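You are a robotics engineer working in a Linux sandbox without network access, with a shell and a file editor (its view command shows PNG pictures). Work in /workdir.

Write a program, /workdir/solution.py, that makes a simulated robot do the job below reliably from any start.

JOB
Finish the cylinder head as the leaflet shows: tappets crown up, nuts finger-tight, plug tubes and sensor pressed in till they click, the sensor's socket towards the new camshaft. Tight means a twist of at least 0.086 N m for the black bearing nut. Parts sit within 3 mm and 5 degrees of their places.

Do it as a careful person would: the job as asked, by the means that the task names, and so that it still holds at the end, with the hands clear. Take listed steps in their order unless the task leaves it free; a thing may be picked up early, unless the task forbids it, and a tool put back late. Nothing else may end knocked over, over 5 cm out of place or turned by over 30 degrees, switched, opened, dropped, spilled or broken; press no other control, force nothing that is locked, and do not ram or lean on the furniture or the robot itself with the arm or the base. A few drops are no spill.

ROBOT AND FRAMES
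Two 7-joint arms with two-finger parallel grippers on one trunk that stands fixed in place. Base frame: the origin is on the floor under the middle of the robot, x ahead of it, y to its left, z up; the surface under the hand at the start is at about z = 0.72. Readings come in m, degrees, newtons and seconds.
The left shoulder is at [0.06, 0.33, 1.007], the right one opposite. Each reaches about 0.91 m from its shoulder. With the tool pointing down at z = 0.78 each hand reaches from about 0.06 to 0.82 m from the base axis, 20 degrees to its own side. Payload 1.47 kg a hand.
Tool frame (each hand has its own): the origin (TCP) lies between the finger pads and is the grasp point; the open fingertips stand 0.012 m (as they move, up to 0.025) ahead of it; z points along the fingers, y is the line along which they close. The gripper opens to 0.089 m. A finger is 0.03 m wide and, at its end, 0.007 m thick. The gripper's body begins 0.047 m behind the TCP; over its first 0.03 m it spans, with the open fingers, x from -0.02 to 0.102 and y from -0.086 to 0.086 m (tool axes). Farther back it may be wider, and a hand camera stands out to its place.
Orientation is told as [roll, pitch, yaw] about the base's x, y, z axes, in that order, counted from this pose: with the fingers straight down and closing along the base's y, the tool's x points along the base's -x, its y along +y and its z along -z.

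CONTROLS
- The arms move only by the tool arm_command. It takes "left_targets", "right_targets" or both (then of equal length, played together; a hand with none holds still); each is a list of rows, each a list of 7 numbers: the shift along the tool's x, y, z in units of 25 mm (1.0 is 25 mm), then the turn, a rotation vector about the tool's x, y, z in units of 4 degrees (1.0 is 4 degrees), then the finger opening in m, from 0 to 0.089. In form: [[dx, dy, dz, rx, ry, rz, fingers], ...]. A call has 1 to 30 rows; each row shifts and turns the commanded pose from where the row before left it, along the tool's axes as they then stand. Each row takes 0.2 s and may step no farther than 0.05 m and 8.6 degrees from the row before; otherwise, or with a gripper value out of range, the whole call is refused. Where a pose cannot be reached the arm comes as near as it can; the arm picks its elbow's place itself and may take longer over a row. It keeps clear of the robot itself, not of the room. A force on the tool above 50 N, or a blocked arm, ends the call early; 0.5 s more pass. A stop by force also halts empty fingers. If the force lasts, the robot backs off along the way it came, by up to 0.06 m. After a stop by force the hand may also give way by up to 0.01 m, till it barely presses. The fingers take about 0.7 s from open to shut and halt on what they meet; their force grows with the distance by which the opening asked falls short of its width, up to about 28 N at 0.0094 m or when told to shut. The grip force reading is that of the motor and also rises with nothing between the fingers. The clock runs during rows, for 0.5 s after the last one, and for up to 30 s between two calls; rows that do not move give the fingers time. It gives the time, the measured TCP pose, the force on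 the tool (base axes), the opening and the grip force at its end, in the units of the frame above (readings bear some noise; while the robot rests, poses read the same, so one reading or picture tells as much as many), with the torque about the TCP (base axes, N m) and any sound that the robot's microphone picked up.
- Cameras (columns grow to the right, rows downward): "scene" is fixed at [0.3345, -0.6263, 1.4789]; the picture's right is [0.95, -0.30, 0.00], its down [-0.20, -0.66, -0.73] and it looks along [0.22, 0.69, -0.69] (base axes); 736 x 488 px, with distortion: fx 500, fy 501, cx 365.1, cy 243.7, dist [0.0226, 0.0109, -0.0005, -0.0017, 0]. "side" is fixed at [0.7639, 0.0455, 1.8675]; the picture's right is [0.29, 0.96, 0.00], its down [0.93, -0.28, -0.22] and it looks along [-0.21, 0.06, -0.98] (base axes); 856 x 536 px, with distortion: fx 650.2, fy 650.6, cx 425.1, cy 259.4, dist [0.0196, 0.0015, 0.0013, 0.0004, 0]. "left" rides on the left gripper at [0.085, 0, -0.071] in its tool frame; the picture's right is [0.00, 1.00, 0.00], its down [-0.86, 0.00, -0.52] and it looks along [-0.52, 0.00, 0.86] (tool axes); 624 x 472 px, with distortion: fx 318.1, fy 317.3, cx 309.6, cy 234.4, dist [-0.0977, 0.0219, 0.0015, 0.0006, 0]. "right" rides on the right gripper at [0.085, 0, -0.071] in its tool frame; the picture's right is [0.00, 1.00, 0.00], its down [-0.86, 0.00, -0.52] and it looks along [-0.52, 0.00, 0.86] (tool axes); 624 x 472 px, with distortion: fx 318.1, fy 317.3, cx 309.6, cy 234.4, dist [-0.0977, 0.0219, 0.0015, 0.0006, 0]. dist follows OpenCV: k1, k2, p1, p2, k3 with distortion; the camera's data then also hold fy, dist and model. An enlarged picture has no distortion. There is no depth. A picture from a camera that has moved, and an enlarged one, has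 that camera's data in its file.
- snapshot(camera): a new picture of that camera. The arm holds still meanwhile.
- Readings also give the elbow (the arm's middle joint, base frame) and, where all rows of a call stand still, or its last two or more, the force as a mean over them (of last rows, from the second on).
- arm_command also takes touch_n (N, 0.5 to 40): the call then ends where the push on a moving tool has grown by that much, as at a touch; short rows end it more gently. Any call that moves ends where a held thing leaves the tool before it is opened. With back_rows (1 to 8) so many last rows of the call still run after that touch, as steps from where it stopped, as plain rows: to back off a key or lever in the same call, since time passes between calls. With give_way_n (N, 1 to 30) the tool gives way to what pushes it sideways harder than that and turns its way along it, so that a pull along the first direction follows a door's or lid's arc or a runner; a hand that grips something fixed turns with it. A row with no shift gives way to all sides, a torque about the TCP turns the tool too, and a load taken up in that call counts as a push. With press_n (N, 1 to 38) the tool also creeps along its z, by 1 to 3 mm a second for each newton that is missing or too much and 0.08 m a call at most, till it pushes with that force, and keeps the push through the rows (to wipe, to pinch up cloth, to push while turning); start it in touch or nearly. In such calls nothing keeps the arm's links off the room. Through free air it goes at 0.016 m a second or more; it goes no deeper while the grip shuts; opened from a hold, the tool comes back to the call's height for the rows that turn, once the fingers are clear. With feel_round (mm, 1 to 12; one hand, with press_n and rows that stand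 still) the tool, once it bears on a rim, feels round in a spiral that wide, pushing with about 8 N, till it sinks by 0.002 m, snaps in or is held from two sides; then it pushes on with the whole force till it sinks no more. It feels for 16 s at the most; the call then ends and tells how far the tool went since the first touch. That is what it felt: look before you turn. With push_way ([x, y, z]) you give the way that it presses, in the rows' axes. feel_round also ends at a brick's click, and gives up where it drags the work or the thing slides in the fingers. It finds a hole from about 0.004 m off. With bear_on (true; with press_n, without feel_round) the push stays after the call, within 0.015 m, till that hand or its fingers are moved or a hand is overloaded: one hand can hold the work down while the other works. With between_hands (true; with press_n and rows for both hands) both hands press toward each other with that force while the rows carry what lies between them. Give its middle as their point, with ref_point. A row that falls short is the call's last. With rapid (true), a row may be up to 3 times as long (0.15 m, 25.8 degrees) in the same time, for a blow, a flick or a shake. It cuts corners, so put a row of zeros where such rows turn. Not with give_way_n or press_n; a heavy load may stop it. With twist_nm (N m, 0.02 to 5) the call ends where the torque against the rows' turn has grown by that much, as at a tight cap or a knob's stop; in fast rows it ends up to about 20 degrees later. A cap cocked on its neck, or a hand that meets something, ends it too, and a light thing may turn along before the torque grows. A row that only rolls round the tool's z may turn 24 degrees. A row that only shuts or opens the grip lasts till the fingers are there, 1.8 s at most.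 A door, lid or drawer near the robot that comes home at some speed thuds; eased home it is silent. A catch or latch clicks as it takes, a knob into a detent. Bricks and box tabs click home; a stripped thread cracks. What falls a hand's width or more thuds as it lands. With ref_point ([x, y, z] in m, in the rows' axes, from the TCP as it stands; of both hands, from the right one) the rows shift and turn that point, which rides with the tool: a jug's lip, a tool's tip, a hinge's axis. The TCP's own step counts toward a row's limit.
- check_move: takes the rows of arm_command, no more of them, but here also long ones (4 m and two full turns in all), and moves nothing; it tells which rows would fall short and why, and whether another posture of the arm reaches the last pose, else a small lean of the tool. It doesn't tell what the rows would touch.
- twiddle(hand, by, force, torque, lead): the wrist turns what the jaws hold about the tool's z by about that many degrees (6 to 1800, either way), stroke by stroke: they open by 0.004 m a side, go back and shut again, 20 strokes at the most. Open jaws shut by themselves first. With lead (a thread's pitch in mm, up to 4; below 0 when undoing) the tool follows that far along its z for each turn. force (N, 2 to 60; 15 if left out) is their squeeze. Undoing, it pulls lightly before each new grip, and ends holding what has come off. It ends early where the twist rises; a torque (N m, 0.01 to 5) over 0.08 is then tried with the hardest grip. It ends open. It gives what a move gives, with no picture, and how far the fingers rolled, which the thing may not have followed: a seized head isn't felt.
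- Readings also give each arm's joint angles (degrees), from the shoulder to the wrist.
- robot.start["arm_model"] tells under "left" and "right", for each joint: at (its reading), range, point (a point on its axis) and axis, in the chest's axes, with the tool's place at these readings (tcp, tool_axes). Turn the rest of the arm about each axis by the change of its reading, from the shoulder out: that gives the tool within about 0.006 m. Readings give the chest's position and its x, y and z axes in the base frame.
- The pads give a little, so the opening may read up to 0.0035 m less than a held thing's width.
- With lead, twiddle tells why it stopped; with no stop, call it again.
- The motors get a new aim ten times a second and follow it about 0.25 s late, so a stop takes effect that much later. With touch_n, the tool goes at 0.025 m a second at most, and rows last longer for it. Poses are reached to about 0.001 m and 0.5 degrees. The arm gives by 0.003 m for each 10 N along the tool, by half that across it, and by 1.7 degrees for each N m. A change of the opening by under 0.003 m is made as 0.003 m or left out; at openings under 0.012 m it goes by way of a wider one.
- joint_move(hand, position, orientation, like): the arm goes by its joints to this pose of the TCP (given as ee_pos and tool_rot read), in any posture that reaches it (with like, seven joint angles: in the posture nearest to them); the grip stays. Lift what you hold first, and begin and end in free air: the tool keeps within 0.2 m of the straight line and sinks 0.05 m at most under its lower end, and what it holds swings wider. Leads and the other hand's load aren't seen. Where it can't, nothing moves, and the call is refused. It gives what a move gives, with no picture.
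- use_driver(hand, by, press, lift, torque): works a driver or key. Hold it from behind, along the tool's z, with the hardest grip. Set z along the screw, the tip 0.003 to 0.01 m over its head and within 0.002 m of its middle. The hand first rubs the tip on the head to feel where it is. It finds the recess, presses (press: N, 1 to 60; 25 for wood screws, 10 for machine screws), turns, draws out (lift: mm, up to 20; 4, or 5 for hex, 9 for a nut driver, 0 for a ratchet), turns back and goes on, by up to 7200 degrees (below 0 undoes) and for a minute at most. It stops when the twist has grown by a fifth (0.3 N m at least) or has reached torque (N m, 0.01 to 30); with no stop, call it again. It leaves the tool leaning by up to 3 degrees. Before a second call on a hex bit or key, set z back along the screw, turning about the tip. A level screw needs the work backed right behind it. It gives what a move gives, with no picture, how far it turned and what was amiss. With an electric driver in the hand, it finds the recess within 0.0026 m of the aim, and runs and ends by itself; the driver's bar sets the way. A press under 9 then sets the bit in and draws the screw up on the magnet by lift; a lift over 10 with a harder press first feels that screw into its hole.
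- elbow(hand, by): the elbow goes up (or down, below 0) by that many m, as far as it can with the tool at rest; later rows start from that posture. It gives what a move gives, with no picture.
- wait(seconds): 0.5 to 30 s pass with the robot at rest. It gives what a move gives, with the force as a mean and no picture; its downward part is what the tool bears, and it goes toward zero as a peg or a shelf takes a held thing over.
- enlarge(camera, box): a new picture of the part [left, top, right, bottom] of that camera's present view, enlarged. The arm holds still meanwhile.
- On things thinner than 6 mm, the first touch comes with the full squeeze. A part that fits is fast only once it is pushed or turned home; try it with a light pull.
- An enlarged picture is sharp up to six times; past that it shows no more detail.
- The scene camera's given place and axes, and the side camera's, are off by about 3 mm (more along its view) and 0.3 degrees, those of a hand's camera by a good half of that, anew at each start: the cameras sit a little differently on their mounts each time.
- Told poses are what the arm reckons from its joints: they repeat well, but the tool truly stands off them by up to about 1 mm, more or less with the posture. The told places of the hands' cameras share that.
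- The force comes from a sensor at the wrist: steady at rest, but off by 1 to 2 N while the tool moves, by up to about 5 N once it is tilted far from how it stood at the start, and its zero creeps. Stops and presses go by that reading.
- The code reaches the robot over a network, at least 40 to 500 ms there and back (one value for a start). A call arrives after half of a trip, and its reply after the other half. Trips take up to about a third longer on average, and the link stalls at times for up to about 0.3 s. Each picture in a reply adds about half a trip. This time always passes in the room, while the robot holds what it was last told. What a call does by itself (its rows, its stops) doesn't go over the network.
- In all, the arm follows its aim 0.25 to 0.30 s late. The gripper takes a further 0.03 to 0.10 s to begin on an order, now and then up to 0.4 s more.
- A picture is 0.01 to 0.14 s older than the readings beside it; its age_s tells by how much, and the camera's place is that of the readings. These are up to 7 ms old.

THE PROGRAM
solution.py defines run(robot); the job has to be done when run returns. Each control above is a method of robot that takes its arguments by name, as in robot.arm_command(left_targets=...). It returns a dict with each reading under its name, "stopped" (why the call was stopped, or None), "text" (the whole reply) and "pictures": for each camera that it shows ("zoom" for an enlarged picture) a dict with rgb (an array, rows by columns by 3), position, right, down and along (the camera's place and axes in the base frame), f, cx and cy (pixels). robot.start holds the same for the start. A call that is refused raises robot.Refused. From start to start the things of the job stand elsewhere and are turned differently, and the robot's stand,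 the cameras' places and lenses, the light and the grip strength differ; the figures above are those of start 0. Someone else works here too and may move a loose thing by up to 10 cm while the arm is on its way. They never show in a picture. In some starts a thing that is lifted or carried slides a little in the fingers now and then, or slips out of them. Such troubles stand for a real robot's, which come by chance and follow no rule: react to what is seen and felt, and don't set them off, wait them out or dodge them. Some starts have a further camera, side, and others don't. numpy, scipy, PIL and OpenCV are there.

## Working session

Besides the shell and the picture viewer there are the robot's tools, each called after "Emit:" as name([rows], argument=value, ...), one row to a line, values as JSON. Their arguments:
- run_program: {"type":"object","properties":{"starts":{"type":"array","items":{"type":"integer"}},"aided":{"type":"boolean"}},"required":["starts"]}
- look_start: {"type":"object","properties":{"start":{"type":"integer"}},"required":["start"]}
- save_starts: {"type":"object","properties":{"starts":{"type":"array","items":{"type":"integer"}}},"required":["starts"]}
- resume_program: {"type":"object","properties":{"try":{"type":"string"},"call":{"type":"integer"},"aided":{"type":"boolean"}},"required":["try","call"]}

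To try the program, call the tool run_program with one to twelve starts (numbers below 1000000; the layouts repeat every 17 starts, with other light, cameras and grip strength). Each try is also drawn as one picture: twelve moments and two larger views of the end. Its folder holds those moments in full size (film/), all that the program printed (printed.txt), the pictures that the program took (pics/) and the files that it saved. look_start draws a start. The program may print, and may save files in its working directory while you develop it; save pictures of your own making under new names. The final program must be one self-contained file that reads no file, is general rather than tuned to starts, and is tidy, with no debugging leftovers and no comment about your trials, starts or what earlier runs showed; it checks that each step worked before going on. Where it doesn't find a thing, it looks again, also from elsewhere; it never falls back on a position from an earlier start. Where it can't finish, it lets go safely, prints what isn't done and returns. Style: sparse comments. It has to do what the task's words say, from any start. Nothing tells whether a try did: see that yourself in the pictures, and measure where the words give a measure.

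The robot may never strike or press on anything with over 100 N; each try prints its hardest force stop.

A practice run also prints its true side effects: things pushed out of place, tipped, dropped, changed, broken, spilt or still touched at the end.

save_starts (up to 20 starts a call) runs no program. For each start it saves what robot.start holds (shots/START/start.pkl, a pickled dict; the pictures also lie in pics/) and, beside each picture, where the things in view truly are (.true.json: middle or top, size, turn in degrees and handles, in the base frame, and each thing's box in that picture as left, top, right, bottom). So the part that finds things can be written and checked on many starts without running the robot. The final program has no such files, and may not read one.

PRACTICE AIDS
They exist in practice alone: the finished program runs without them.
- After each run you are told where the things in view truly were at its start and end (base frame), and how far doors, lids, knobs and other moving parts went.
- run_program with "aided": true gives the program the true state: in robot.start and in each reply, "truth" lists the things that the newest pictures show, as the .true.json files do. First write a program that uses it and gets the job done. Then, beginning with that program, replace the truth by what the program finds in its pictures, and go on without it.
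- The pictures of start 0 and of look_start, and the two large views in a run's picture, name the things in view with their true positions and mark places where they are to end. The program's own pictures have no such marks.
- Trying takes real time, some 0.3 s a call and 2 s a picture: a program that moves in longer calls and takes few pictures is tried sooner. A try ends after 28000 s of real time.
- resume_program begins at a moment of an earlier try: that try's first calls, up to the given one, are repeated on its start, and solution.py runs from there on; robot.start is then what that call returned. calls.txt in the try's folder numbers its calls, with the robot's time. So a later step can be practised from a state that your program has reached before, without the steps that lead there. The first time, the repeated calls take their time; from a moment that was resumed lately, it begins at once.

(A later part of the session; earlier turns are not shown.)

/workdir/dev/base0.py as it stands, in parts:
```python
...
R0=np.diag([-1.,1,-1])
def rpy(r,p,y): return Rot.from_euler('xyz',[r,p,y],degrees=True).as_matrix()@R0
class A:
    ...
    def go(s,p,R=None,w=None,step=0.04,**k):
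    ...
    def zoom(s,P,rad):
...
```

Emit:
run_program(starts=[0])

```text
start 0: the program ran to its end; ended at 34 s after 41 calls; force stops 0; side effects: none; picture: runs/005_start0/film.png
truly, at the start (base frame, m): bucket tappet middle [0.551, 0.371, 0.732], turned -92.0 degrees; bucket tappet middle [0.365, 0.243, 0.732], turned 175.0 degrees; bucket tappet middle [0.746, 0.244, 0.732], turned 95.0 degrees; bucket tappet middle [0.394, 0.46, 0.732], turned 145.0 degrees; bucket tappet middle [0.499, 0.54, 0.732], turned -16.0 degrees; bucket tappet middle [0.627, 0.373, 0.732], turned -67.0 degrees; inlet camshaft middle [0.427, 0.161, 0.75], turned -90.0 degrees; bearing cap middle [0.539, -0.276, 0.73], turned 63.0 degrees; bearing cap middle [0.635, -0.236, 0.73], turned -14.0 degrees; bearing cap middle [0.391, -0.237, 0.73], turned -176.0 degrees; black bearing nut middle [0.394, -0.154, 0.725], turned 113.0 degrees; black bearing nut middle [0.757, 0.013, 0.725], turned -6.0 degrees; plug tube middle [0.74, 0.352, 0.733], turned 116.0 degrees; black bearing nut middle [0.577, -0.104, 0.725], turned 177.0 degrees; black bearing nut middle [0.724, -0.077, 0.725], turned -116.0 degrees; plug tube middle [0.851, 0.461, 0.733], turned -117.0 degrees
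truly, at the end (base frame, m): bucket tappet middle [0.551, 0.371, 0.732], turned -92.0 degrees; bucket tappet middle [0.365, 0.243, 0.732], turned 175.0 degrees; bucket tappet middle [0.746, 0.244, 0.732], turned 95.0 degrees; bucket tappet middle [0.394, 0.46, 0.732], turned 145.0 degrees; bucket tappet middle [0.499, 0.54, 0.732], turned -16.0 degrees; bucket tappet middle [0.627, 0.373, 0.732], turned -67.0 degrees; inlet camshaft middle [0.427, 0.161, 0.75], turned -90.0 degrees; bearing cap middle [0.539, -0.276, 0.73], turned 63.0 degrees; bearing cap middle [0.635, -0.236, 0.73], turned -14.0 degrees; bearing cap middle [0.391, -0.237, 0.73], turned -176.0 degrees; black bearing nut middle [0.394, -0.154, 0.725], turned 113.0 degrees; black bearing nut middle [0.757, 0.013, 0.725], turned -6.0 degrees; plug tube middle [0.74, 0.352, 0.733], turned 116.0 degrees; black bearing nut middle [0.577, -0.104, 0.725], turned 177.0 degrees; black bearing nut middle [0.724, -0.077, 0.725], turned -116.0 degrees; plug tube middle [0.851, 0.461, 0.733], turned -117.0 degrees
-138.5] None [] [-0.1, -0.1, 0.0] 0.0888
right t 7.1 err [-22.8 -26.7  19.1] 0.1 [38.2, 58.8, 9.2, 20.4, -8.0, 101.2, -138.5] None [] [-0.1, 0.0, 0.3] 0.0888
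zoom [167, 49, 508, 307] 544.2 259.0 341.7 (471, 624, 3)
zoom [169, 65, 325, 183] 1180.7 556.9 663.1 (471, 624, 3)
zoom [262, 64, 418, 182] 1194.4 192.5 669.0 (471, 624, 3)
zoom [354, 66, 509, 184] 1155.1 -155.3 655.6 (471, 624, 3)
zoom [162, 135, 302, 241] 1366.3 655.8 442.7 (471, 624, 3)
zoom [267, 135, 407, 241] 1383.5 190.0 442.3 (471, 624, 3)
zoom [351, 135, 490, 241] 1353.9 -176.3 442.9 (471, 624, 3)
right t 12.8 err [-21.3 -24.7  17.1] 82.5 [38.5, 56.4, 6.4, 25.0, -5.5, 98.5, -131.3] None [] [0.0, -0.1, 0.2] 0.0888
right t 14.1 err [-20.5 -22.9  14.8] 75.0 [38.9, 57.7, 5.4, 23.0, -4.7, 99.0, -124.0] None [] [-0.2, -0.2, 0.2] 0.0888
zoom [163, 36, 514, 302] 524.6 258.7 354.8 (471, 624, 3)
zoom [158, 81, 313, 198] 1199.6 605.4 609.0 (471, 624, 3)
zoom [245, 54, 405, 175] 1161.6 253.1 689.5 (471, 624, 3)
zoom [337, 26, 504, 153] 1042.2 -76.8 740.7 (471, 624, 3)
zoom [170, 152, 308, 257] 1387.0 628.2 370.6 (471, 624, 3)
zoom [269, 125, 412, 233] 1351.8 176.9 477.3 (471, 624, 3)
zoom [352, 102, 501, 215] 1242.0 -164.6 547.3 (471, 624, 3)
right t 20.0 err [-19.1 -21.4  12.2] 145.3 [39.8, 57.3, 1.1, 24.2, -0.9, 97.8, -105.0] None [] [-0.1, -0.2, 0.2] 0.0888
right t 21.5 err [-17.9 -19.8  10.2] 126.2 [40.4, 58.5, -0.7, 22.4, 0.3, 98.2, -86.1] None [] [0.0, -0.2, 0.3] 0.0888
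zoom [151, 10, 520, 289] 494.8 266.5 382.6 (471, 624, 3)
zoom [166, 133, 311, 243] 1317.2 616.1 435.0 (471, 624, 3)
zoom [206, 53, 370, 177] 1130.6 393.3 676.5 (471, 624, 3)
zoom [256, 0, 443, 97] 992.6 177.7 837.9 (471, 624, 3)
zoom [215, 185, 347, 285] 1477.5 447.0 232.9 (471, 624, 3)
zoom [269, 99, 421, 214] 1252.4 167.6 551.8 (471, 624, 3)
zoom [322, 13, 494, 143] 1012.8 -25.3 765.7 (471, 624, 3)
right t 27.4 err [-17.2 -19.3   7.9] 127.8 [39.9, 59.4, 1.0, 21.1, -0.8, 98.7, -101.9] None [] [0.0, 0.2, 0.2] 0.0888
right t 29.4 err [-16.2 -17.4   5.9] 107.8 [39.7, 59.2, 2.5, 22.0, -2.2, 97.8, -121.6] None [] [-0.2, 0.0, 0.0] 0.0888
zoom [148, 29, 512, 305] 505.2 275.8 354.2 (471, 624, 3)
zoom [143, 81, 302, 202] 1155.9 644.8 589.4 (471, 624, 3)
zoom [230, 48, 396, 174] 1115.4 299.6 684.2 (471, 624, 3)
zoom [323, 13, 498, 146] 990.3 -26.4 749.6 (471, 624, 3)
zoom [160, 155, 301, 262] 1358.4 659.3 350.6 (471, 624, 3)
zoom [259, 121, 408, 233] 1303.7 211.1 477.1 (471, 624, 3)
zoom [344, 92, 500, 210] 1184.1 -126.3 562.3 (471, 624, 3)
```

```bash
cd /workdir
cat dev/base0.py > solution.py; cat >> solution.py <<'E'
def run(robot):
    L,R=A(robot,'left'),A(robot,'right')
    R.go([0.4,-0.35,1.05])
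    for yaw in (0,-90,-180,-270):
        M=rpy(0,0,yaw)
        L.go([0.6,0.13,0.99],M)
        L.go([0.6,0.13,0.99],M)
        if yaw==0: print(L.last['text'])
        robot.snapshot(camera='left')
        L.zoom([0.6,0.13,0.8],0.12)
        L.zoom([0.55,0.05,0.8],0.05)
        L.zoom([0.55,0.13,0.8],0.05)
        L.zoom([0.55,0.21,0.8],0.05)
        L.zoom([0.61,0.03,0.8],0.05)
        L.zoom([0.61,0.13,0.8],0.05)
        L.zoom([0.61,0.21,0.8],0.05)
E
```

```text
(no output)
```

Emit:
run_program(starts=[0])

```text
start 0: the program ran to its end; ended at 38 s after 41 calls; force stops 0; side effects: none; picture: runs/006_start0/film.png
truly, at the start (base frame, m): bucket tappet middle [0.551, 0.371, 0.732], turned -92.0 degrees; bucket tappet middle [0.365, 0.243, 0.732], turned 175.0 degrees; bucket tappet middle [0.746, 0.244, 0.732], turned 95.0 degrees; bucket tappet middle [0.394, 0.46, 0.732], turned 145.0 degrees; bucket tappet middle [0.499, 0.54, 0.732], turned -16.0 degrees; bucket tappet middle [0.627, 0.373, 0.732], turned -67.0 degrees; inlet camshaft middle [0.427, 0.161, 0.75], turned -90.0 degrees; bearing cap middle [0.539, -0.276, 0.73], turned 63.0 degrees; bearing cap middle [0.635, -0.236, 0.73], turned -14.0 degrees; bearing cap middle [0.391, -0.237, 0.73], turned -176.0 degrees; black bearing nut middle [0.394, -0.154, 0.725], turned 113.0 degrees; black bearing nut middle [0.757, 0.013, 0.725], turned -6.0 degrees; plug tube middle [0.74, 0.352, 0.733], turned 116.0 degrees; black bearing nut middle [0.577, -0.104, 0.725], turned 177.0 degrees; black bearing nut middle [0.724, -0.077, 0.725], turned -116.0 degrees; plug tube middle [0.851, 0.461, 0.733], turned -117.0 degrees
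truly, at the end (base frame, m): bucket tappet middle [0.551, 0.371, 0.732], turned -92.0 degrees; bucket tappet middle [0.365, 0.243, 0.732], turned 175.0 degrees; bucket tappet middle [0.746, 0.244, 0.732], turned 95.0 degrees; bucket tappet middle [0.394, 0.46, 0.732], turned 145.0 degrees; bucket tappet middle [0.499, 0.54, 0.732], turned -16.0 degrees; bucket tappet middle [0.627, 0.373, 0.732], turned -67.0 degrees; inlet camshaft middle [0.427, 0.161, 0.75], turned -90.0 degrees; bearing cap middle [0.539, -0.276, 0.73], turned 63.0 degrees; bearing cap middle [0.635, -0.236, 0.73], turned -14.0 degrees; bearing cap middle [0.391, -0.237, 0.73], turned -176.0 degrees; black bearing nut middle [0.394, -0.154, 0.725], turned 113.0 degrees; black bearing nut middle [0.757, 0.013, 0.725], turned -6.0 degrees; plug tube middle [0.74, 0.352, 0.733], turned 116.0 degrees; black bearing nut middle [0.577, -0.104, 0.725], turned 177.0 degrees; black bearing nut middle [0.724, -0.077, 0.725], turned -116.0 degrees; plug tube middle [0.851, 0.461, 0.733], turned -117.0 degrees
741, 1.288]
left joints allow a turn about the tool's z of: [360.0, 0.0]
chest position: [-0.0002, -0.0001, 1.007]
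chest axes: [[1.0, 0.0, 0.0], [0.0, 1.0, 0.0], [0.0, 0.0, 1.0]]
zoom [122, 17, 499, 303] 486.5 311.0 361.9 (471, 624, 3)
zoom [121, 33, 295, 165] 1012.8 659.0 693.8 (471, 624, 3)
zoom [224, 32, 398, 164] 1052.1 307.4 705.8 (471, 624, 3)
zoom [326, 33, 500, 165] 1014.6 -40.9 694.3 (471, 624, 3)
zoom [119, 114, 273, 230] 1210.0 763.3 486.0 (471, 624, 3)
zoom [234, 113, 388, 230] 1248.6 306.6 488.5 (471, 624, 3)
zoom [326, 113, 480, 230] 1220.9 -60.8 488.1 (471, 624, 3)
left t 15.3 err [ 0.1 -0.1  0.8] 0.14 [-114.5, -33.0, 118.7, 85.7, 29.1, 78.6, 92.5] None [] [-0.2, 0.6, 0.1] 0.0888
left t 16.4 err [-0.1  0.  -0.4] 0.14 [-114.4, -33.1, 118.6, 85.9, 29.2, 78.4, 92.4] None [] [-0.2, 0.5, 0.2] 0.0888
zoom [121, 18, 498, 304] 486.7 312.7 360.3 (471, 624, 3)
zoom [190, 189, 326, 292] 1427.7 548.1 208.0 (471, 624, 3)
zoom [172, 101, 329, 220] 1202.2 544.5 525.6 (471, 624, 3)
zoom [148, 0, 334, 127] 988.9 544.1 801.2 (471, 624, 3)
zoom [253, 208, 385, 307] 1490.2 267.2 126.1 (471, 624, 3)
zoom [242, 101, 400, 220] 1218.2 266.9 526.3 (471, 624, 3)
zoom [230, 0, 416, 127] 1001.2 266.9 802.3 (471, 624, 3)
left t 24.1 err [-0.1  0.2 -0.8] 0.22 [-123.8, -26.3, 134.0, 86.9, 19.3, 75.0, 8.0] None [] [0.1, 0.2, 0.4] 0.0888
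left t 25.2 err [0.2 0.2 0.2] 0.1 [-123.7, -26.3, 133.9, 86.7, 19.3, 75.1, 8.1] None [] [0.0, 0.2, 0.2] 0.0888
zoom [121, 18, 497, 303] 488.0 313.5 361.4 (471, 624, 3)
zoom [324, 159, 467, 267] 1344.5 -61.1 329.8 (471, 624, 3)
zoom [238, 159, 381, 267] 1370.8 312.7 329.6 (471, 624, 3)
zoom [152, 159, 295, 267] 1341.3 685.5 329.8 (471, 624, 3)
zoom [348, 90, 508, 211] 1151.1 -138.0 556.1 (471, 624, 3)
zoom [229, 89, 389, 210] 1192.7 314.6 562.9 (471, 624, 3)
zoom [134, 89, 294, 210] 1158.4 677.5 560.3 (471, 624, 3)
left t 33.0 err [-0.3 -0.2 -0.2] 0.47 [-133.0, -23.3, 146.5, 86.6, 13.3, 74.2, -78.4] None [] [0.3, 0.5, -0.1] 0.0888
left t 34.1 err [-0.3  0.  -0.3] 0.47 [-132.6, -22.8, 146.2, 87.4, 13.2, 73.4, -77.7] None [] [0.2, 0.3, -0.2] 0.0888
zoom [121, 19, 498, 304] 486.8 312.7 359.4 (471, 624, 3)
zoom [285, 0, 471, 129] 991.2 81.3 798.5 (471, 624, 3)
zoom [290, 103, 447, 221] 1215.5 78.1 522.4 (471, 624, 3)
zoom [292, 190, 428, 293] 1428.9 81.6 203.3 (471, 624, 3)
zoom [199, 0, 393, 100] 959.1 356.9 809.7 (471, 624, 3)
zoom [219, 102, 376, 221] 1218.2 360.2 522.5 (471, 624, 3)
zoom [231, 190, 367, 293] 1438.9 360.8 203.1 (471, 624, 3)
```

```bash
cd /workdir; head -24 runs/006_start0/printed.txt; ls runs/006_start0/pics | tr '\n' ' '; cat > dev/m.py <<'E'
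import sys,cv2,numpy as np
# montage: m.py out cols width files...
out,cols,w=sys.argv[1],int(sys.argv[2]),int(sys.argv[3]); fs=sys.argv[4:]
ims=[]
for f in fs:
    im=cv2.imread(f); h=int(w*472/624); s=min(w/im.shape[1],h/im.shape[0]); im=cv2.resize(im,None,fx=s,fy=s,interpolation=cv2.INTER_AREA)
    c=np.zeros((h,w,3),np.uint8); c[:min(h,im.shape[0]),:min(w,im.shape[1])]=im[:h,:w]
    cv2.putText(c,f.split('/')[-1][:-4],(4,14),0,0.5,(0,255,255),1); ims.append(c)
while len(ims)%cols: ims.append(np.zeros_like(ims[0]))
cv2.imwrite(out,np.vstack([np.hstack(ims[i:i+cols]) for i in range(0,len(ims),cols)]))
E
python3 dev/m.py v/a.png 3 624 $(ls runs/006_start0/pics/*.png | sed -n '5,6p;14p;22p;23p;24p')
```

```text
right t 2.6 err [-1.3 -0.4 -1.1] 0.14 [17.8, -28.7, -16.8, 129.2, -8.0, 78.7, -175.5] None [] [-0.5, -0.1, 0.0] 0.0888
left t 5.7 err [-0.1  1.6 -0.3] 0.0 [-108.4, -43.2, 103.7, 84.8, 41.9, 84.5, 175.2] None [] [-0.1, 0.3, 0.1] 0.0888
left t 7.7 err [ 0.2 -1.4  0. ] 0.0 [-108.5, -43.4, 103.8, 84.4, 42.0, 84.6, 175.5] None [] [0.1, 0.2, -0.4] 0.0888
t: 7.7
left_ee_pos: [0.6002, 0.1286, 0.99]
left_tool_rot: [0.0, 0.0, 0.0]
left_ft_force: [0.1, 0.2, -0.4]
left_moment: [-0.01, 0.03, 0.0]
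left_gripper_width: 0.0888
left_gripper_force: 0.1
left_joint angles: [-108.5, -43.4, 103.8, 84.4, 42.0, 84.6, 175.5]
left_elbow: [0.1751, 0.1472, 1.2111]
right_ee_pos: [0.3991, -0.3502, 1.0496]
right_tool_rot: [0.0, 0.0, 0.0]
right_ft_force: [0.1, -0.1, 0.1]
right_moment: [0.01, 0.03, 0.01]
right_gripper_width: 0.0888
right_gripper_force: 0.1
right_joint angles: [17.7, -28.7, -16.7, 129.1, -8.1, 78.7, -175.4]
right_elbow: [-0.027, -0.3741, 1.288]
left joints allow a turn about the tool's z of: [360.0, 0.0]
chest position: [-0.0002, -0.0001, 1.007]
chest axes: [[1.0, 0.0, 0.0], [0.0, 1.0, 0.0], [0.0, 0.0, 1.0]]
zoom [122, 17, 499, 303] 486.5 311.0 361.9 (471, 624, 3)
000_left.json 000_left.png 000_right.json 000_right.png 000_scene.json 000_scene.png 000_side.json 000_side.png 005_left.json 005_left.png 006_zoom.json 006_zoom.png 007_zoom.json 007_zoom.png 008_zoom.json 008_zoom.png 009_zoom.json 009_zoom.png 010_zoom.json 010_zoom.png 011_zoom.json 011_zoom.png 013_zoom.json 013_zoom.png 017_left.json 017_left.png 018_zoom.json 018_zoom.png 019_zoom.json 019_zoom.png 020_zoom.json 020_zoom.png 021_zoom.json 021_zoom.png 022_zoom.json 022_zoom.png 023_zoom.json 023_zoom.png 024_zoom.json 024_zoom.png 028_left.json 028_left.png 029_zoom.json 029_zoom.png 030_zoom.json 030_zoom.png 031_zoom.json 031_zoom.png 032_zoom.json 032_zoom.png 033_zoom.json 033_zoom.png 034_zoom.json 034_zoom.png 035_zoom.json 035_zoom.png 039_left.json 039_left.png 041_zoom.json 041_zoom.png 042_zoom.json 042_zoom.png 043_zoom.json 043_zoom.png 044_zoom.json 044_zoom.png 045_zoom.json 045_zoom.png 046_zoom.json 046_zoom.png 047_zoom.json 047_zoom.png 
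```

View /workdir/v/a.png

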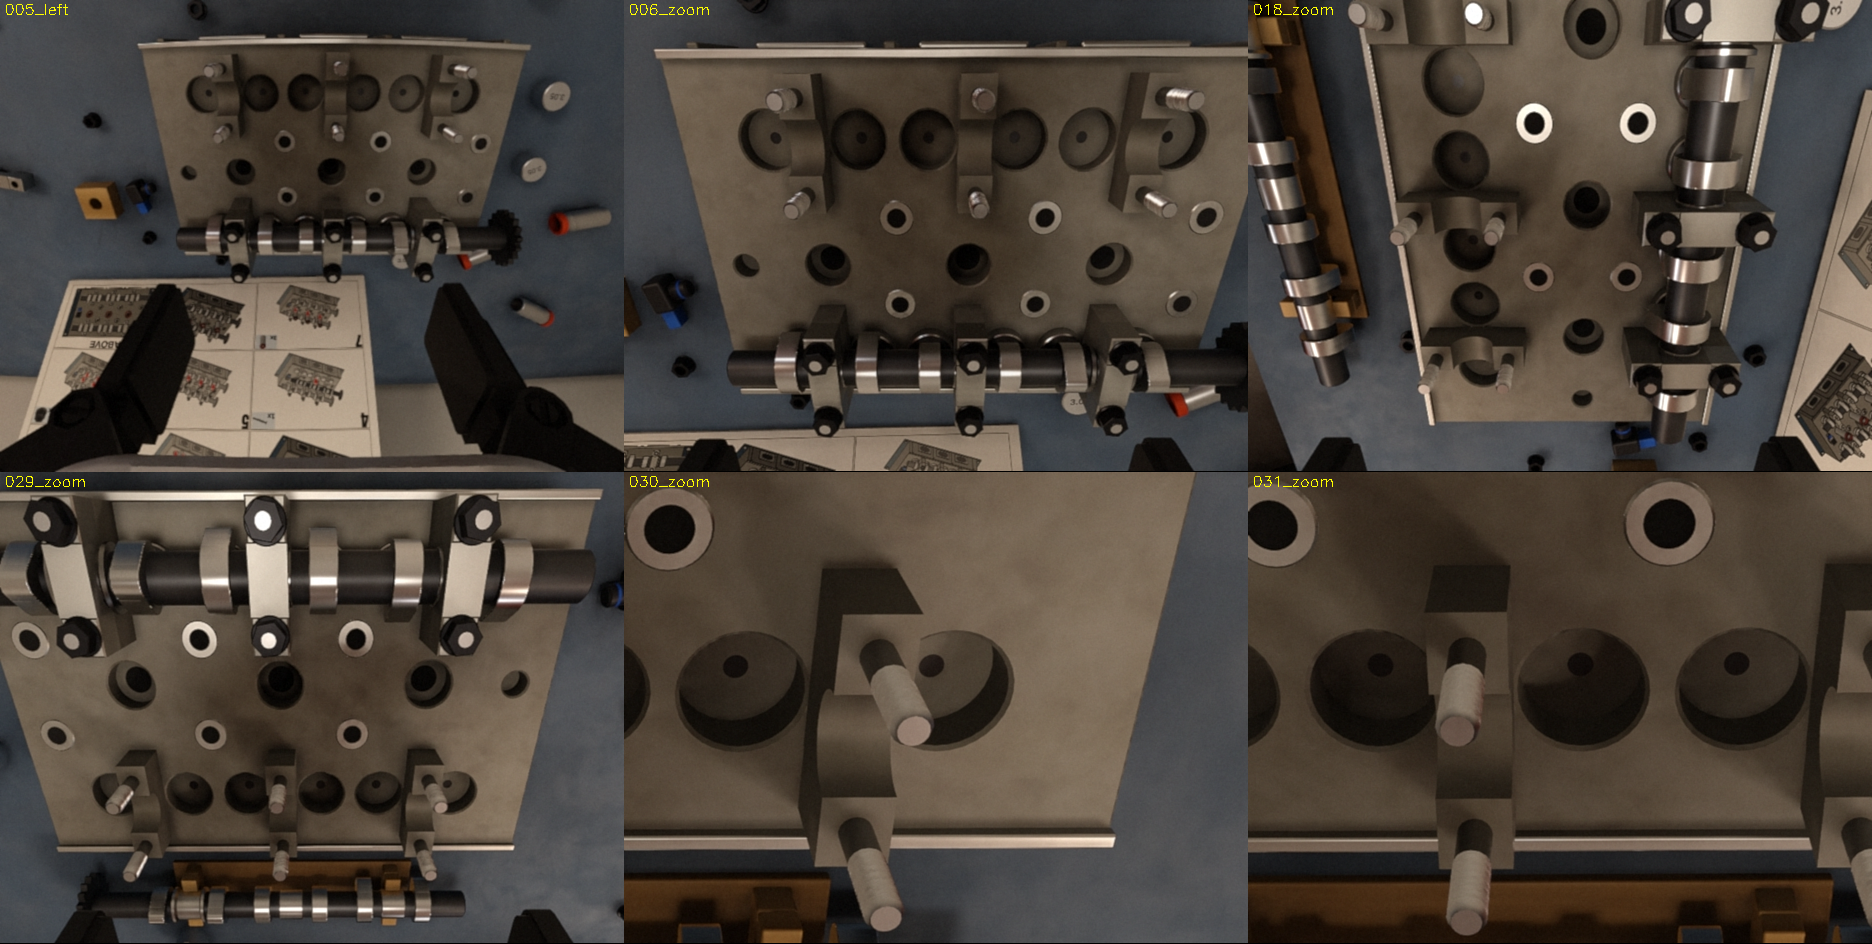

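```bash
cd /workdir; cat > dev/t.py <<'E'
import numpy as np, cv2, json, glob
from scipy.optimize import least_squares
from scipy.spatial.transform import Rotation as Rot
class V:
    def __init__(s,f):
        j=json.load(open(f[:-4]+'.json')); s.j=j; s.im=cv2.imread(f); s.name=f.split('/')[-1][:-4]
        s.c=np.array(j['position']); M=np.array([j['right'],j['down'],j['along']]).T
        u,_,vt=np.linalg.svd(M); s.R=u@vt; s.f=j['f']; s.fy=j.get('fy',j['f']); s.cx,s.cy=j['cx'],j['cy']; s.d=np.array(j.get('dist',[0]*5),float)
        s.c0,s.R0=s.c.copy(),s.R.copy()
    def cal(s,x):
        s.c=s.c0+s.R0@x[:3]; s.R=s.R0@Rot.from_rotvec(x[3:6]).as_matrix(); return s
    def proj(s,P):
        q=(np.asarray(P,float)-s.c)@s.R; x,y=q[...,0]/q[...,2],q[...,1]/q[...,2]; r=x*x+y*y; k1,k2,p1,p2,k3=s.d
        k=1+k1*r+k2*r*r; xd=x*k+2*p1*x*y+p2*(r+2*x*x); yd=y*k+p1*(r+2*y*y)+2*p2*x*y
        return np.stack([s.f*xd+s.cx,s.fy*yd+s.cy],-1)
    def ray(s,uv):
        K=np.array([[s.f,0,s.cx],[0,s.fy,s.cy],[0,0,1.]]); n=cv2.undistortPointsIter(np.asarray(uv,float).reshape(-1,1,2),K,s.d,None,None,(3,30,1e-9)).reshape(-1,2)
        return np.c_[n,np.ones(len(n))]@s.R.T
    def at(s,uv,z):
        d=s.ray(uv); return s.c+d*((z-s.c[2])/d[:,2])[:,None]
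    def plane(s,o,a,b,ra,rb,res):
        u=np.arange(ra[0],ra[1],res); v=np.arange(rb[0],rb[1],res); U,W=np.meshgrid(u,v)
        P=np.array(o)+U[...,None]*np.array(a)+W[...,None]*np.array(b); uv=s.proj(P).astype(np.float32)
        return cv2.remap(s.im,uv[...,0],uv[...,1],cv2.INTER_CUBIC)
def tri(vs,uvs):
    A=np.zeros((3,3)); b=np.zeros(3)
    for v,uv in zip(vs,uvs):
        d=v.ray(uv)[0]; d/=np.linalg.norm(d); M=np.eye(3)-np.outer(d,d); A+=M; b+=M@v.c
    P=np.linalg.solve(A,b); return P,[np.round(v.proj(P)-uv,1) for v,uv in zip(vs,uvs)]
def grid(im,ra,rb,res,step=0.01):
    im=im.copy()
    for a in np.arange(np.ceil(ra[0]/step),ra[1]/step)*step:
        x=int(round((a-ra[0])/res)); im[:,x]=im[:,x]*0.6+np.array([0,100,0]); cv2.putText(im,f'{a*1000:.0f}',(x+1,10),0,0.35,(0,255,255),1)
    for a in np.arange(np.ceil(rb[0]/step),rb[1]/step)*step:
        y=int(round((a-rb[0])/res)); 
        if y<im.shape[0]: im[y]=im[y]*0.6+np.array([0,100,0]); cv2.putText(im,f'{a*1000:.0f}',(0,y-1),0,0.35,(0,255,255),1)
    return im
E
cat > dev/cal1.py <<'E'
from t import *
vs=[V(f) for f in sorted(glob.glob('../runs/006_start0/pics/*zoom.png'))]
def blobs(v):
    g=cv2.cvtColor(v.im,cv2.COLOR_BGR2GRAY); out=[]
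    cs,h=cv2.findContours((cv2.GaussianBlur(g,(0,0),0.7)<50).astype(np.uint8),cv2.RETR_LIST,cv2.CHAIN_APPROX_NONE)
    for c in cs:
        if len(c)<20: continue
        P=v.at(c[:,0].astype(float),0.79); m=P.mean(0); r=np.linalg.norm(P-m,axis=1)
        if 0.003<r.mean()<0.0055 and r.std()<0.0003 and 0.565<m[0]<0.64:
            th=np.linspace(0,2*np.pi,60,endpoint=False); D=np.c_[np.cos(th),np.sin(th),0*th]
            rr=np.linspace(0.002,0.0062,60)
            for it in range(2):
                uv=v.proj(m+D[:,None]*rr[None,:,None]).astype(np.float32); I=cv2.remap(g.astype(np.float32),uv[...,0],uv[...,1],cv2.INTER_LINEAR)
                I=(I-I[:,:5].mean())/(I[:,-5:].mean(1)[:,None]-I[:,:5].mean()); e=rr[-1]-I.mean(1)*(rr[-1]-rr[0])
                s=np.linalg.lstsq(np.c_[D[:,:2],np.ones(60)],e,rcond=None)[0]; m=m+[s[0],s[1],0]
            if I[:,:5].std()<0.05: out.append((v.proj(m),m,s[2]))
    return out
obs=[];pts=[]
for v in vs:
    for uv,m,r in blobs(v):
        k=[i for i,p in enumerate(pts) if np.linalg.norm(p-m)<0.012]
        if not k: pts.append(m); k=[len(pts)-1]
        obs.append((v,k[0],uv))
print(len(obs),np.round(pts,4))
def res(x):
    P=x[6:].reshape(-1,3); r=[]
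    for v,k,uv in obs: v.cal(x[:6]); r.append((v.proj(P[k])-uv)/v.f*0.3*1000)
    return np.r_[np.ravel(r),x[:3]/0.002*0.1,x[3:6]/0.003*0.1]
s=least_squares(res,np.r_[np.zeros(6),np.ravel(pts)],loss='soft_l1',f_scale=0.2,x_scale=0.001)
print(s.x[:3]*1000,np.degrees(s.x[3:6])); print(np.round(s.x[6:].reshape(-1,3)*1000,2))
r=res(s.x)
for i,(v,k,uv) in enumerate(obs): print(v.name,k,np.round(r[2*i:2*i+2],2),end=' | ')
np.save('cal006.npy',s.x[:6])
E
cd dev; python3 cal1.py
```

```text
47 [[0.6391 0.1901 0.79  ]
 [0.6393 0.1082 0.79  ]
 [0.6389 0.2792 0.79  ]
 [0.5872 0.1901 0.79  ]
 [0.5873 0.108  0.79  ]
 [0.5869 0.2792 0.79  ]]
[ 0.12138425 -3.72413307 -1.557645  ] [-0.30069565  0.06195763 -0.00633961]
[[ 641.75  193.42  778.65]
 [ 642.09  107.92  778.45]
 [ 512.53  129.37 1059.95]
 [ 587.61  193.15  778.42]
 [ 587.91  107.58  778.16]
 [ 587.23  285.99  778.62]]
006_zoom 0 [0.23 0.04] | 006_zoom 1 [ 0.15 -0.01] | 006_zoom 2 [ 0.01 -0.01] | 006_zoom 3 [0.11 0.01] | 006_zoom 4 [0.03 0.02] | 006_zoom 5 [0.14 0.01] | 007_zoom 4 [-0.08 -0.14] | 008_zoom 3 [-0.04 -0.12] | 008_zoom 4 [-0.1  -0.15] | 009_zoom 3 [-0.05 -0.12] | 009_zoom 5 [-0.04 -0.12] | 011_zoom 1 [-0.   -0.18] | 011_zoom 0 [ 0.04 -0.15] | 011_zoom 4 [-0.1  -0.23] | 011_zoom 3 [-0.03 -0.2 ] | 013_zoom 0 [ 0.01 -0.15] | 013_zoom 2 [-0.01  0.01] | 013_zoom 3 [-0.05 -0.19] | 018_zoom 4 [0.17 0.24] | 018_zoom 1 [0.16 0.26] | 018_zoom 0 [0.18 0.17] | 018_zoom 3 [0.17 0.19] | 020_zoom 4 [-0.01 -0.04] | 021_zoom 3 [ 0.05 -0.04] | 023_zoom 4 [ 0.01 -0.05] | 023_zoom 1 [-0.01 -0.03] | 024_zoom 0 [0.03 0.03] | 024_zoom 3 [0.04 0.06] | 029_zoom 5 [0.12 0.12] | 029_zoom 3 [0.14 0.17] | 029_zoom 4 [0.15 0.16] | 030_zoom 4 [ 0.01 -0.05] | 031_zoom 4 [-0.07 -0.02] | 032_zoom 3 [-0.02 -0.05] | 034_zoom 3 [-0.13 -0.  ] | 034_zoom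 4 [-0.07 -0.03] | 035_zoom 5 [ 0.01 -0.04] | 035_zoom 3 [-0.02 -0.01] | 041_zoom 5 [-0.02  0.17] | 041_zoom 3 [-0.06  0.31] | 041_zoom 4 [-0.02  0.24] | 043_zoom 4 [-0.16  0.06] | 044_zoom 5 [-0.17 -0.05] | 044_zoom 3 [-0.2   0.06] | 046_zoom 4 [-0.17  0.06] | 047_zoom 5 [-0.16 -0.04] | 047_zoom 3 [-0.17  0.06] | 
```

```bash
cd /workdir/dev; cat > o1.py <<'E'
from t import *
for k in range(2):
    ims=[]
    for s in range(9*k,9*k+9):
        if s>16: ims.append(ims[-1]*0); continue
        acc=0;W=0
        for cam in ('left','right'):
            v=V(f'../shots/{s}/pics/000_{cam}.png')
            m=np.ones(v.im.shape,np.uint8)*255; m[280:,:205]=0; m[280:,420:]=0; m[440:]=0
            args=([0,0,0.72],[0,-1,0],[-1,0,0],(-0.9,0.75),(-1.25,-0.15),0.0025)
            im=v.plane(*args).astype(float); v.im=m; w=v.plane(*args)/255.
            Y=-np.arange(-0.9,0.75,0.0025)[None,:,None]; w=w*np.exp(-np.abs(Y-v.c[1])*60)
            acc=acc+im*w; W=W+w
        im=(acc/np.maximum(W,1e-60)).clip(0,255).astype(np.uint8)
        im=grid(im,(-0.9,0.75),(-1.25,-0.15),0.0025,0.2); cv2.putText(im,str(s),(30,40),0,1,(0,255,255),2); ims.append(im)
    cv2.imwrite(f'../v/o{k}.png',np.vstack([np.hstack(ims[i:i+3]) for i in (0,3,6)]))
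E
python3 o1.py
```

```text
(no output)
```

View /workdir/v/o0.png

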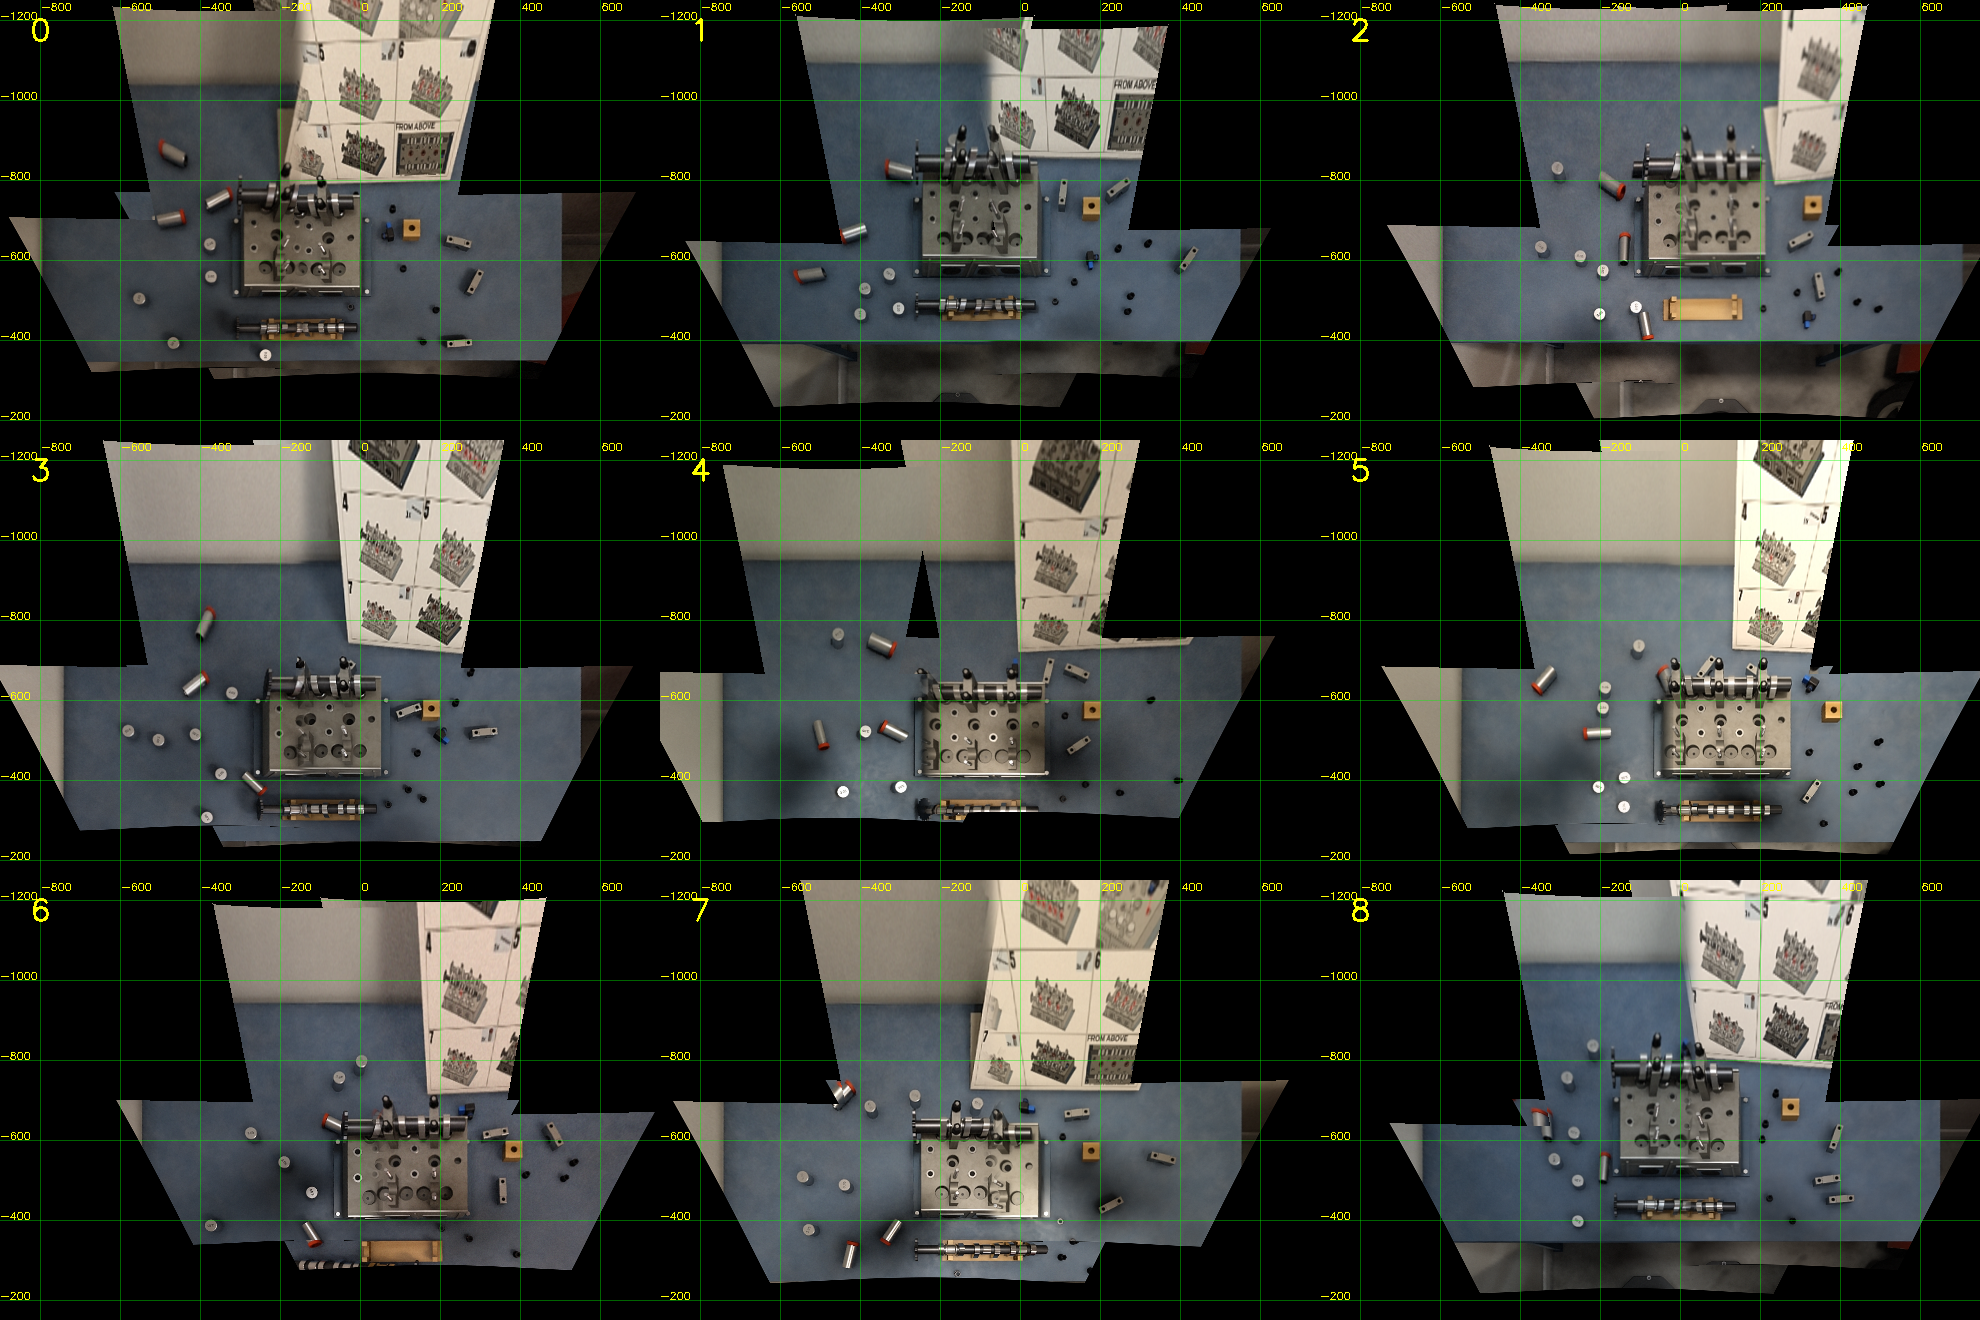

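```bash
cd /workdir
cat > dev/kin0.py <<'E'
def turn(axis, a):
    x, y, z = axis
    K = np.array([[0, -z, y], [z, 0, -x], [-y, x, 0]])
    return np.eye(3) + np.sin(a) * K + (1 - np.cos(a)) * K @ K
class Chain:
    def __init__(s, start, side):
        m = start['arm_model'][side]
        o, A = np.array(start['chest position']), np.array(start['chest axes']).T
        s.at, s.range = np.radians(m['at']), np.radians(m['range'])
        s.point = o + np.array(m['point']) @ A.T
        s.axis = np.array(m['axis']) @ A.T
        s.axis /= np.linalg.norm(s.axis, axis=1)[:, None]
        s.tcp, s.axes = o + A @ m['tcp'], A @ np.array(m['tool_axes']).T
        s.sign=1 if side=='right' else -1
    def forward(s, q):
        R, t, pts, axs = np.eye(3), np.zeros(3), [], []
        for p, a, d in zip(s.point, s.axis, q - s.at):
            pts.append(R @ p + t); axs.append(R @ a)
            T = turn(a, d)
            t = t + R @ (p - T @ p); R = R @ T
        return R @ s.tcp + t, R @ s.axes, np.array(pts), np.array(axs)
    def solve(s,p,R,q,n=60):
        q=q.copy()
        for i in range(n):
            tp,tR,pts,axs=s.forward(q)
            e=np.r_[p-tp,0.3*Rot.from_matrix(R@tR.T).as_rotvec(),-0.02*q[2]]
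            J=np.vstack([np.cross(axs,tp-pts).T,0.3*axs.T,[0,0,0.02,0,0,0,0]])
            dq=np.linalg.solve(J.T@J+1e-4*np.eye(7),J.T@e); dq*=min(1,0.3/np.abs(dq).max())
            q=np.clip(q+dq,s.range[:,0],s.range[:,1])
        return q,np.linalg.norm(e[:6])
    def planar(s,p,R):
        az=np.arctan2(p[1]-s.point[0][1],p[0]-s.point[0][0]); yaw=np.arctan2(R[1,0],R[0,0])
        j7=(az-yaw+np.pi)%(2*np.pi)-np.pi
        return s.solve(np.array(p),R,np.array([s.sign*az,0,0,1.7,0,1.4,s.sign*j7]))
def jm(a,p,r,pp,y):
    q,e=Chain(a.robot.start,a.side).planar(p,rpy(r,pp,y))
    a.last=a.robot.joint_move(hand=a.side,position=list(map(float,p)),orientation=[r,pp,y],like=[float(v) for v in np.degrees(q)])
    print('jm',np.round(np.degrees(q),1),round(e,4),a.last[a.side+'_joint angles'],a.last[a.side+'_ee_pos'],a.last[a.side+'_tool_rot'],a.last['t'])
E
cat dev/base0.py dev/kin0.py > solution.py; cat >> solution.py <<'E'
def run(robot):
    L,R=A(robot,'left'),A(robot,'right')
    jm(R,[0.45,-0.35,1.0],0,0,90)
    jm(L,[0.45,0.4,1.0],0,0,-90)
    def step(a,d,w=None,**k):
        a.last=robot.arm_command(**{a.side+'_targets':[[x/25 for x in d]+[0,0,0,w if w is not None else a.w]]},**k); print(d,a.last[a.side+'_ee_pos'],a.last[a.side+'_tool_rot'],a.last[a.side+'_ft_force'],a.last[a.side+'_gripper_width'],a.last[a.side+'_gripper_force'],a.last['stopped'])
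    for P in ([0.6,0.15,0.95],[0.3,0.3,0.85],[0.7,0.5,0.85],[0.35,-0.05,0.9],[0.45,0.4,0.9]):
        L.go(P,rpy(0,0,-90))
        step(L,[0,0,0]);step(L,[0,0,0])
    for d in ([1,0,0],[1,0,0],[.3,0,0],[.3,0,0],[-.3,0,0],[-.3,0,0],[-1,0,0],[0,1,0],[0,.3,0],[0,-.3,0],[0,-1,0],[0,0,1],[0,0,.3],[0,0,-.3],[0,0,-1]): step(L,d)
    L.go([0.45,0.4,0.9],rpy(0,0,180))
    L.go([0.45,0.35,0.78],w=0.0)
    L.go([0.45,0.35,0.735],step=0.003,touch_n=3); print(L.last['text'])
    step(L,[0,0,0]);step(L,[0,0,0]);step(L,[0,0,1]);step(L,[0,0,1]);step(L,[0,0,0]);step(L,[0,0,1]);step(L,[0,0,-1]);step(L,[0,0,-1]);step(L,[0,0,-1]);step(L,[0,0,-1]);step(L,[0,0,-1])
    L.go([0.45,0.35,0.92])
    L.go([0.615,0.24,0.92]); L.go([0.615,0.27,0.83])
    L.go([0.615,0.27,0.79],step=0.003,touch_n=3)
    step(L,[0,0,0]);step(L,[0,0,1]);step(L,[0,0,1]);step(L,[0,0,-1]);step(L,[0,0,-1]);step(L,[0,0,-1]);step(L,[0,0,-1])
    L.go([0.615,0.27,0.95])
    # look at the left gripper from the right
    L.go([0.45,0.08,1.0],rpy(0,0,180),w=0.089)
    R.go([0.45,-0.3,1.1],rpy(0,0,90))
    R.go([0.45,-0.2,1.05],rpy(60,0,0)@R0@rpy(0,0,90))
    robot.snapshot(camera='right'); robot.snapshot(camera='left')
    R.zoom([0.45,0.08,1.06],0.12)
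    L.go([0.45,0.08,1.0],rpy(0,0,-90))
    robot.snapshot(camera='right')
    for w in (0.089,0.06,0.04,0.02,0.0):
        L.go([0.45,0.08,1.0],w=w); R.zoom([0.45,0.08,1.03],0.07); robot.snapshot(camera='left')
E
```

```text
(no output)
```

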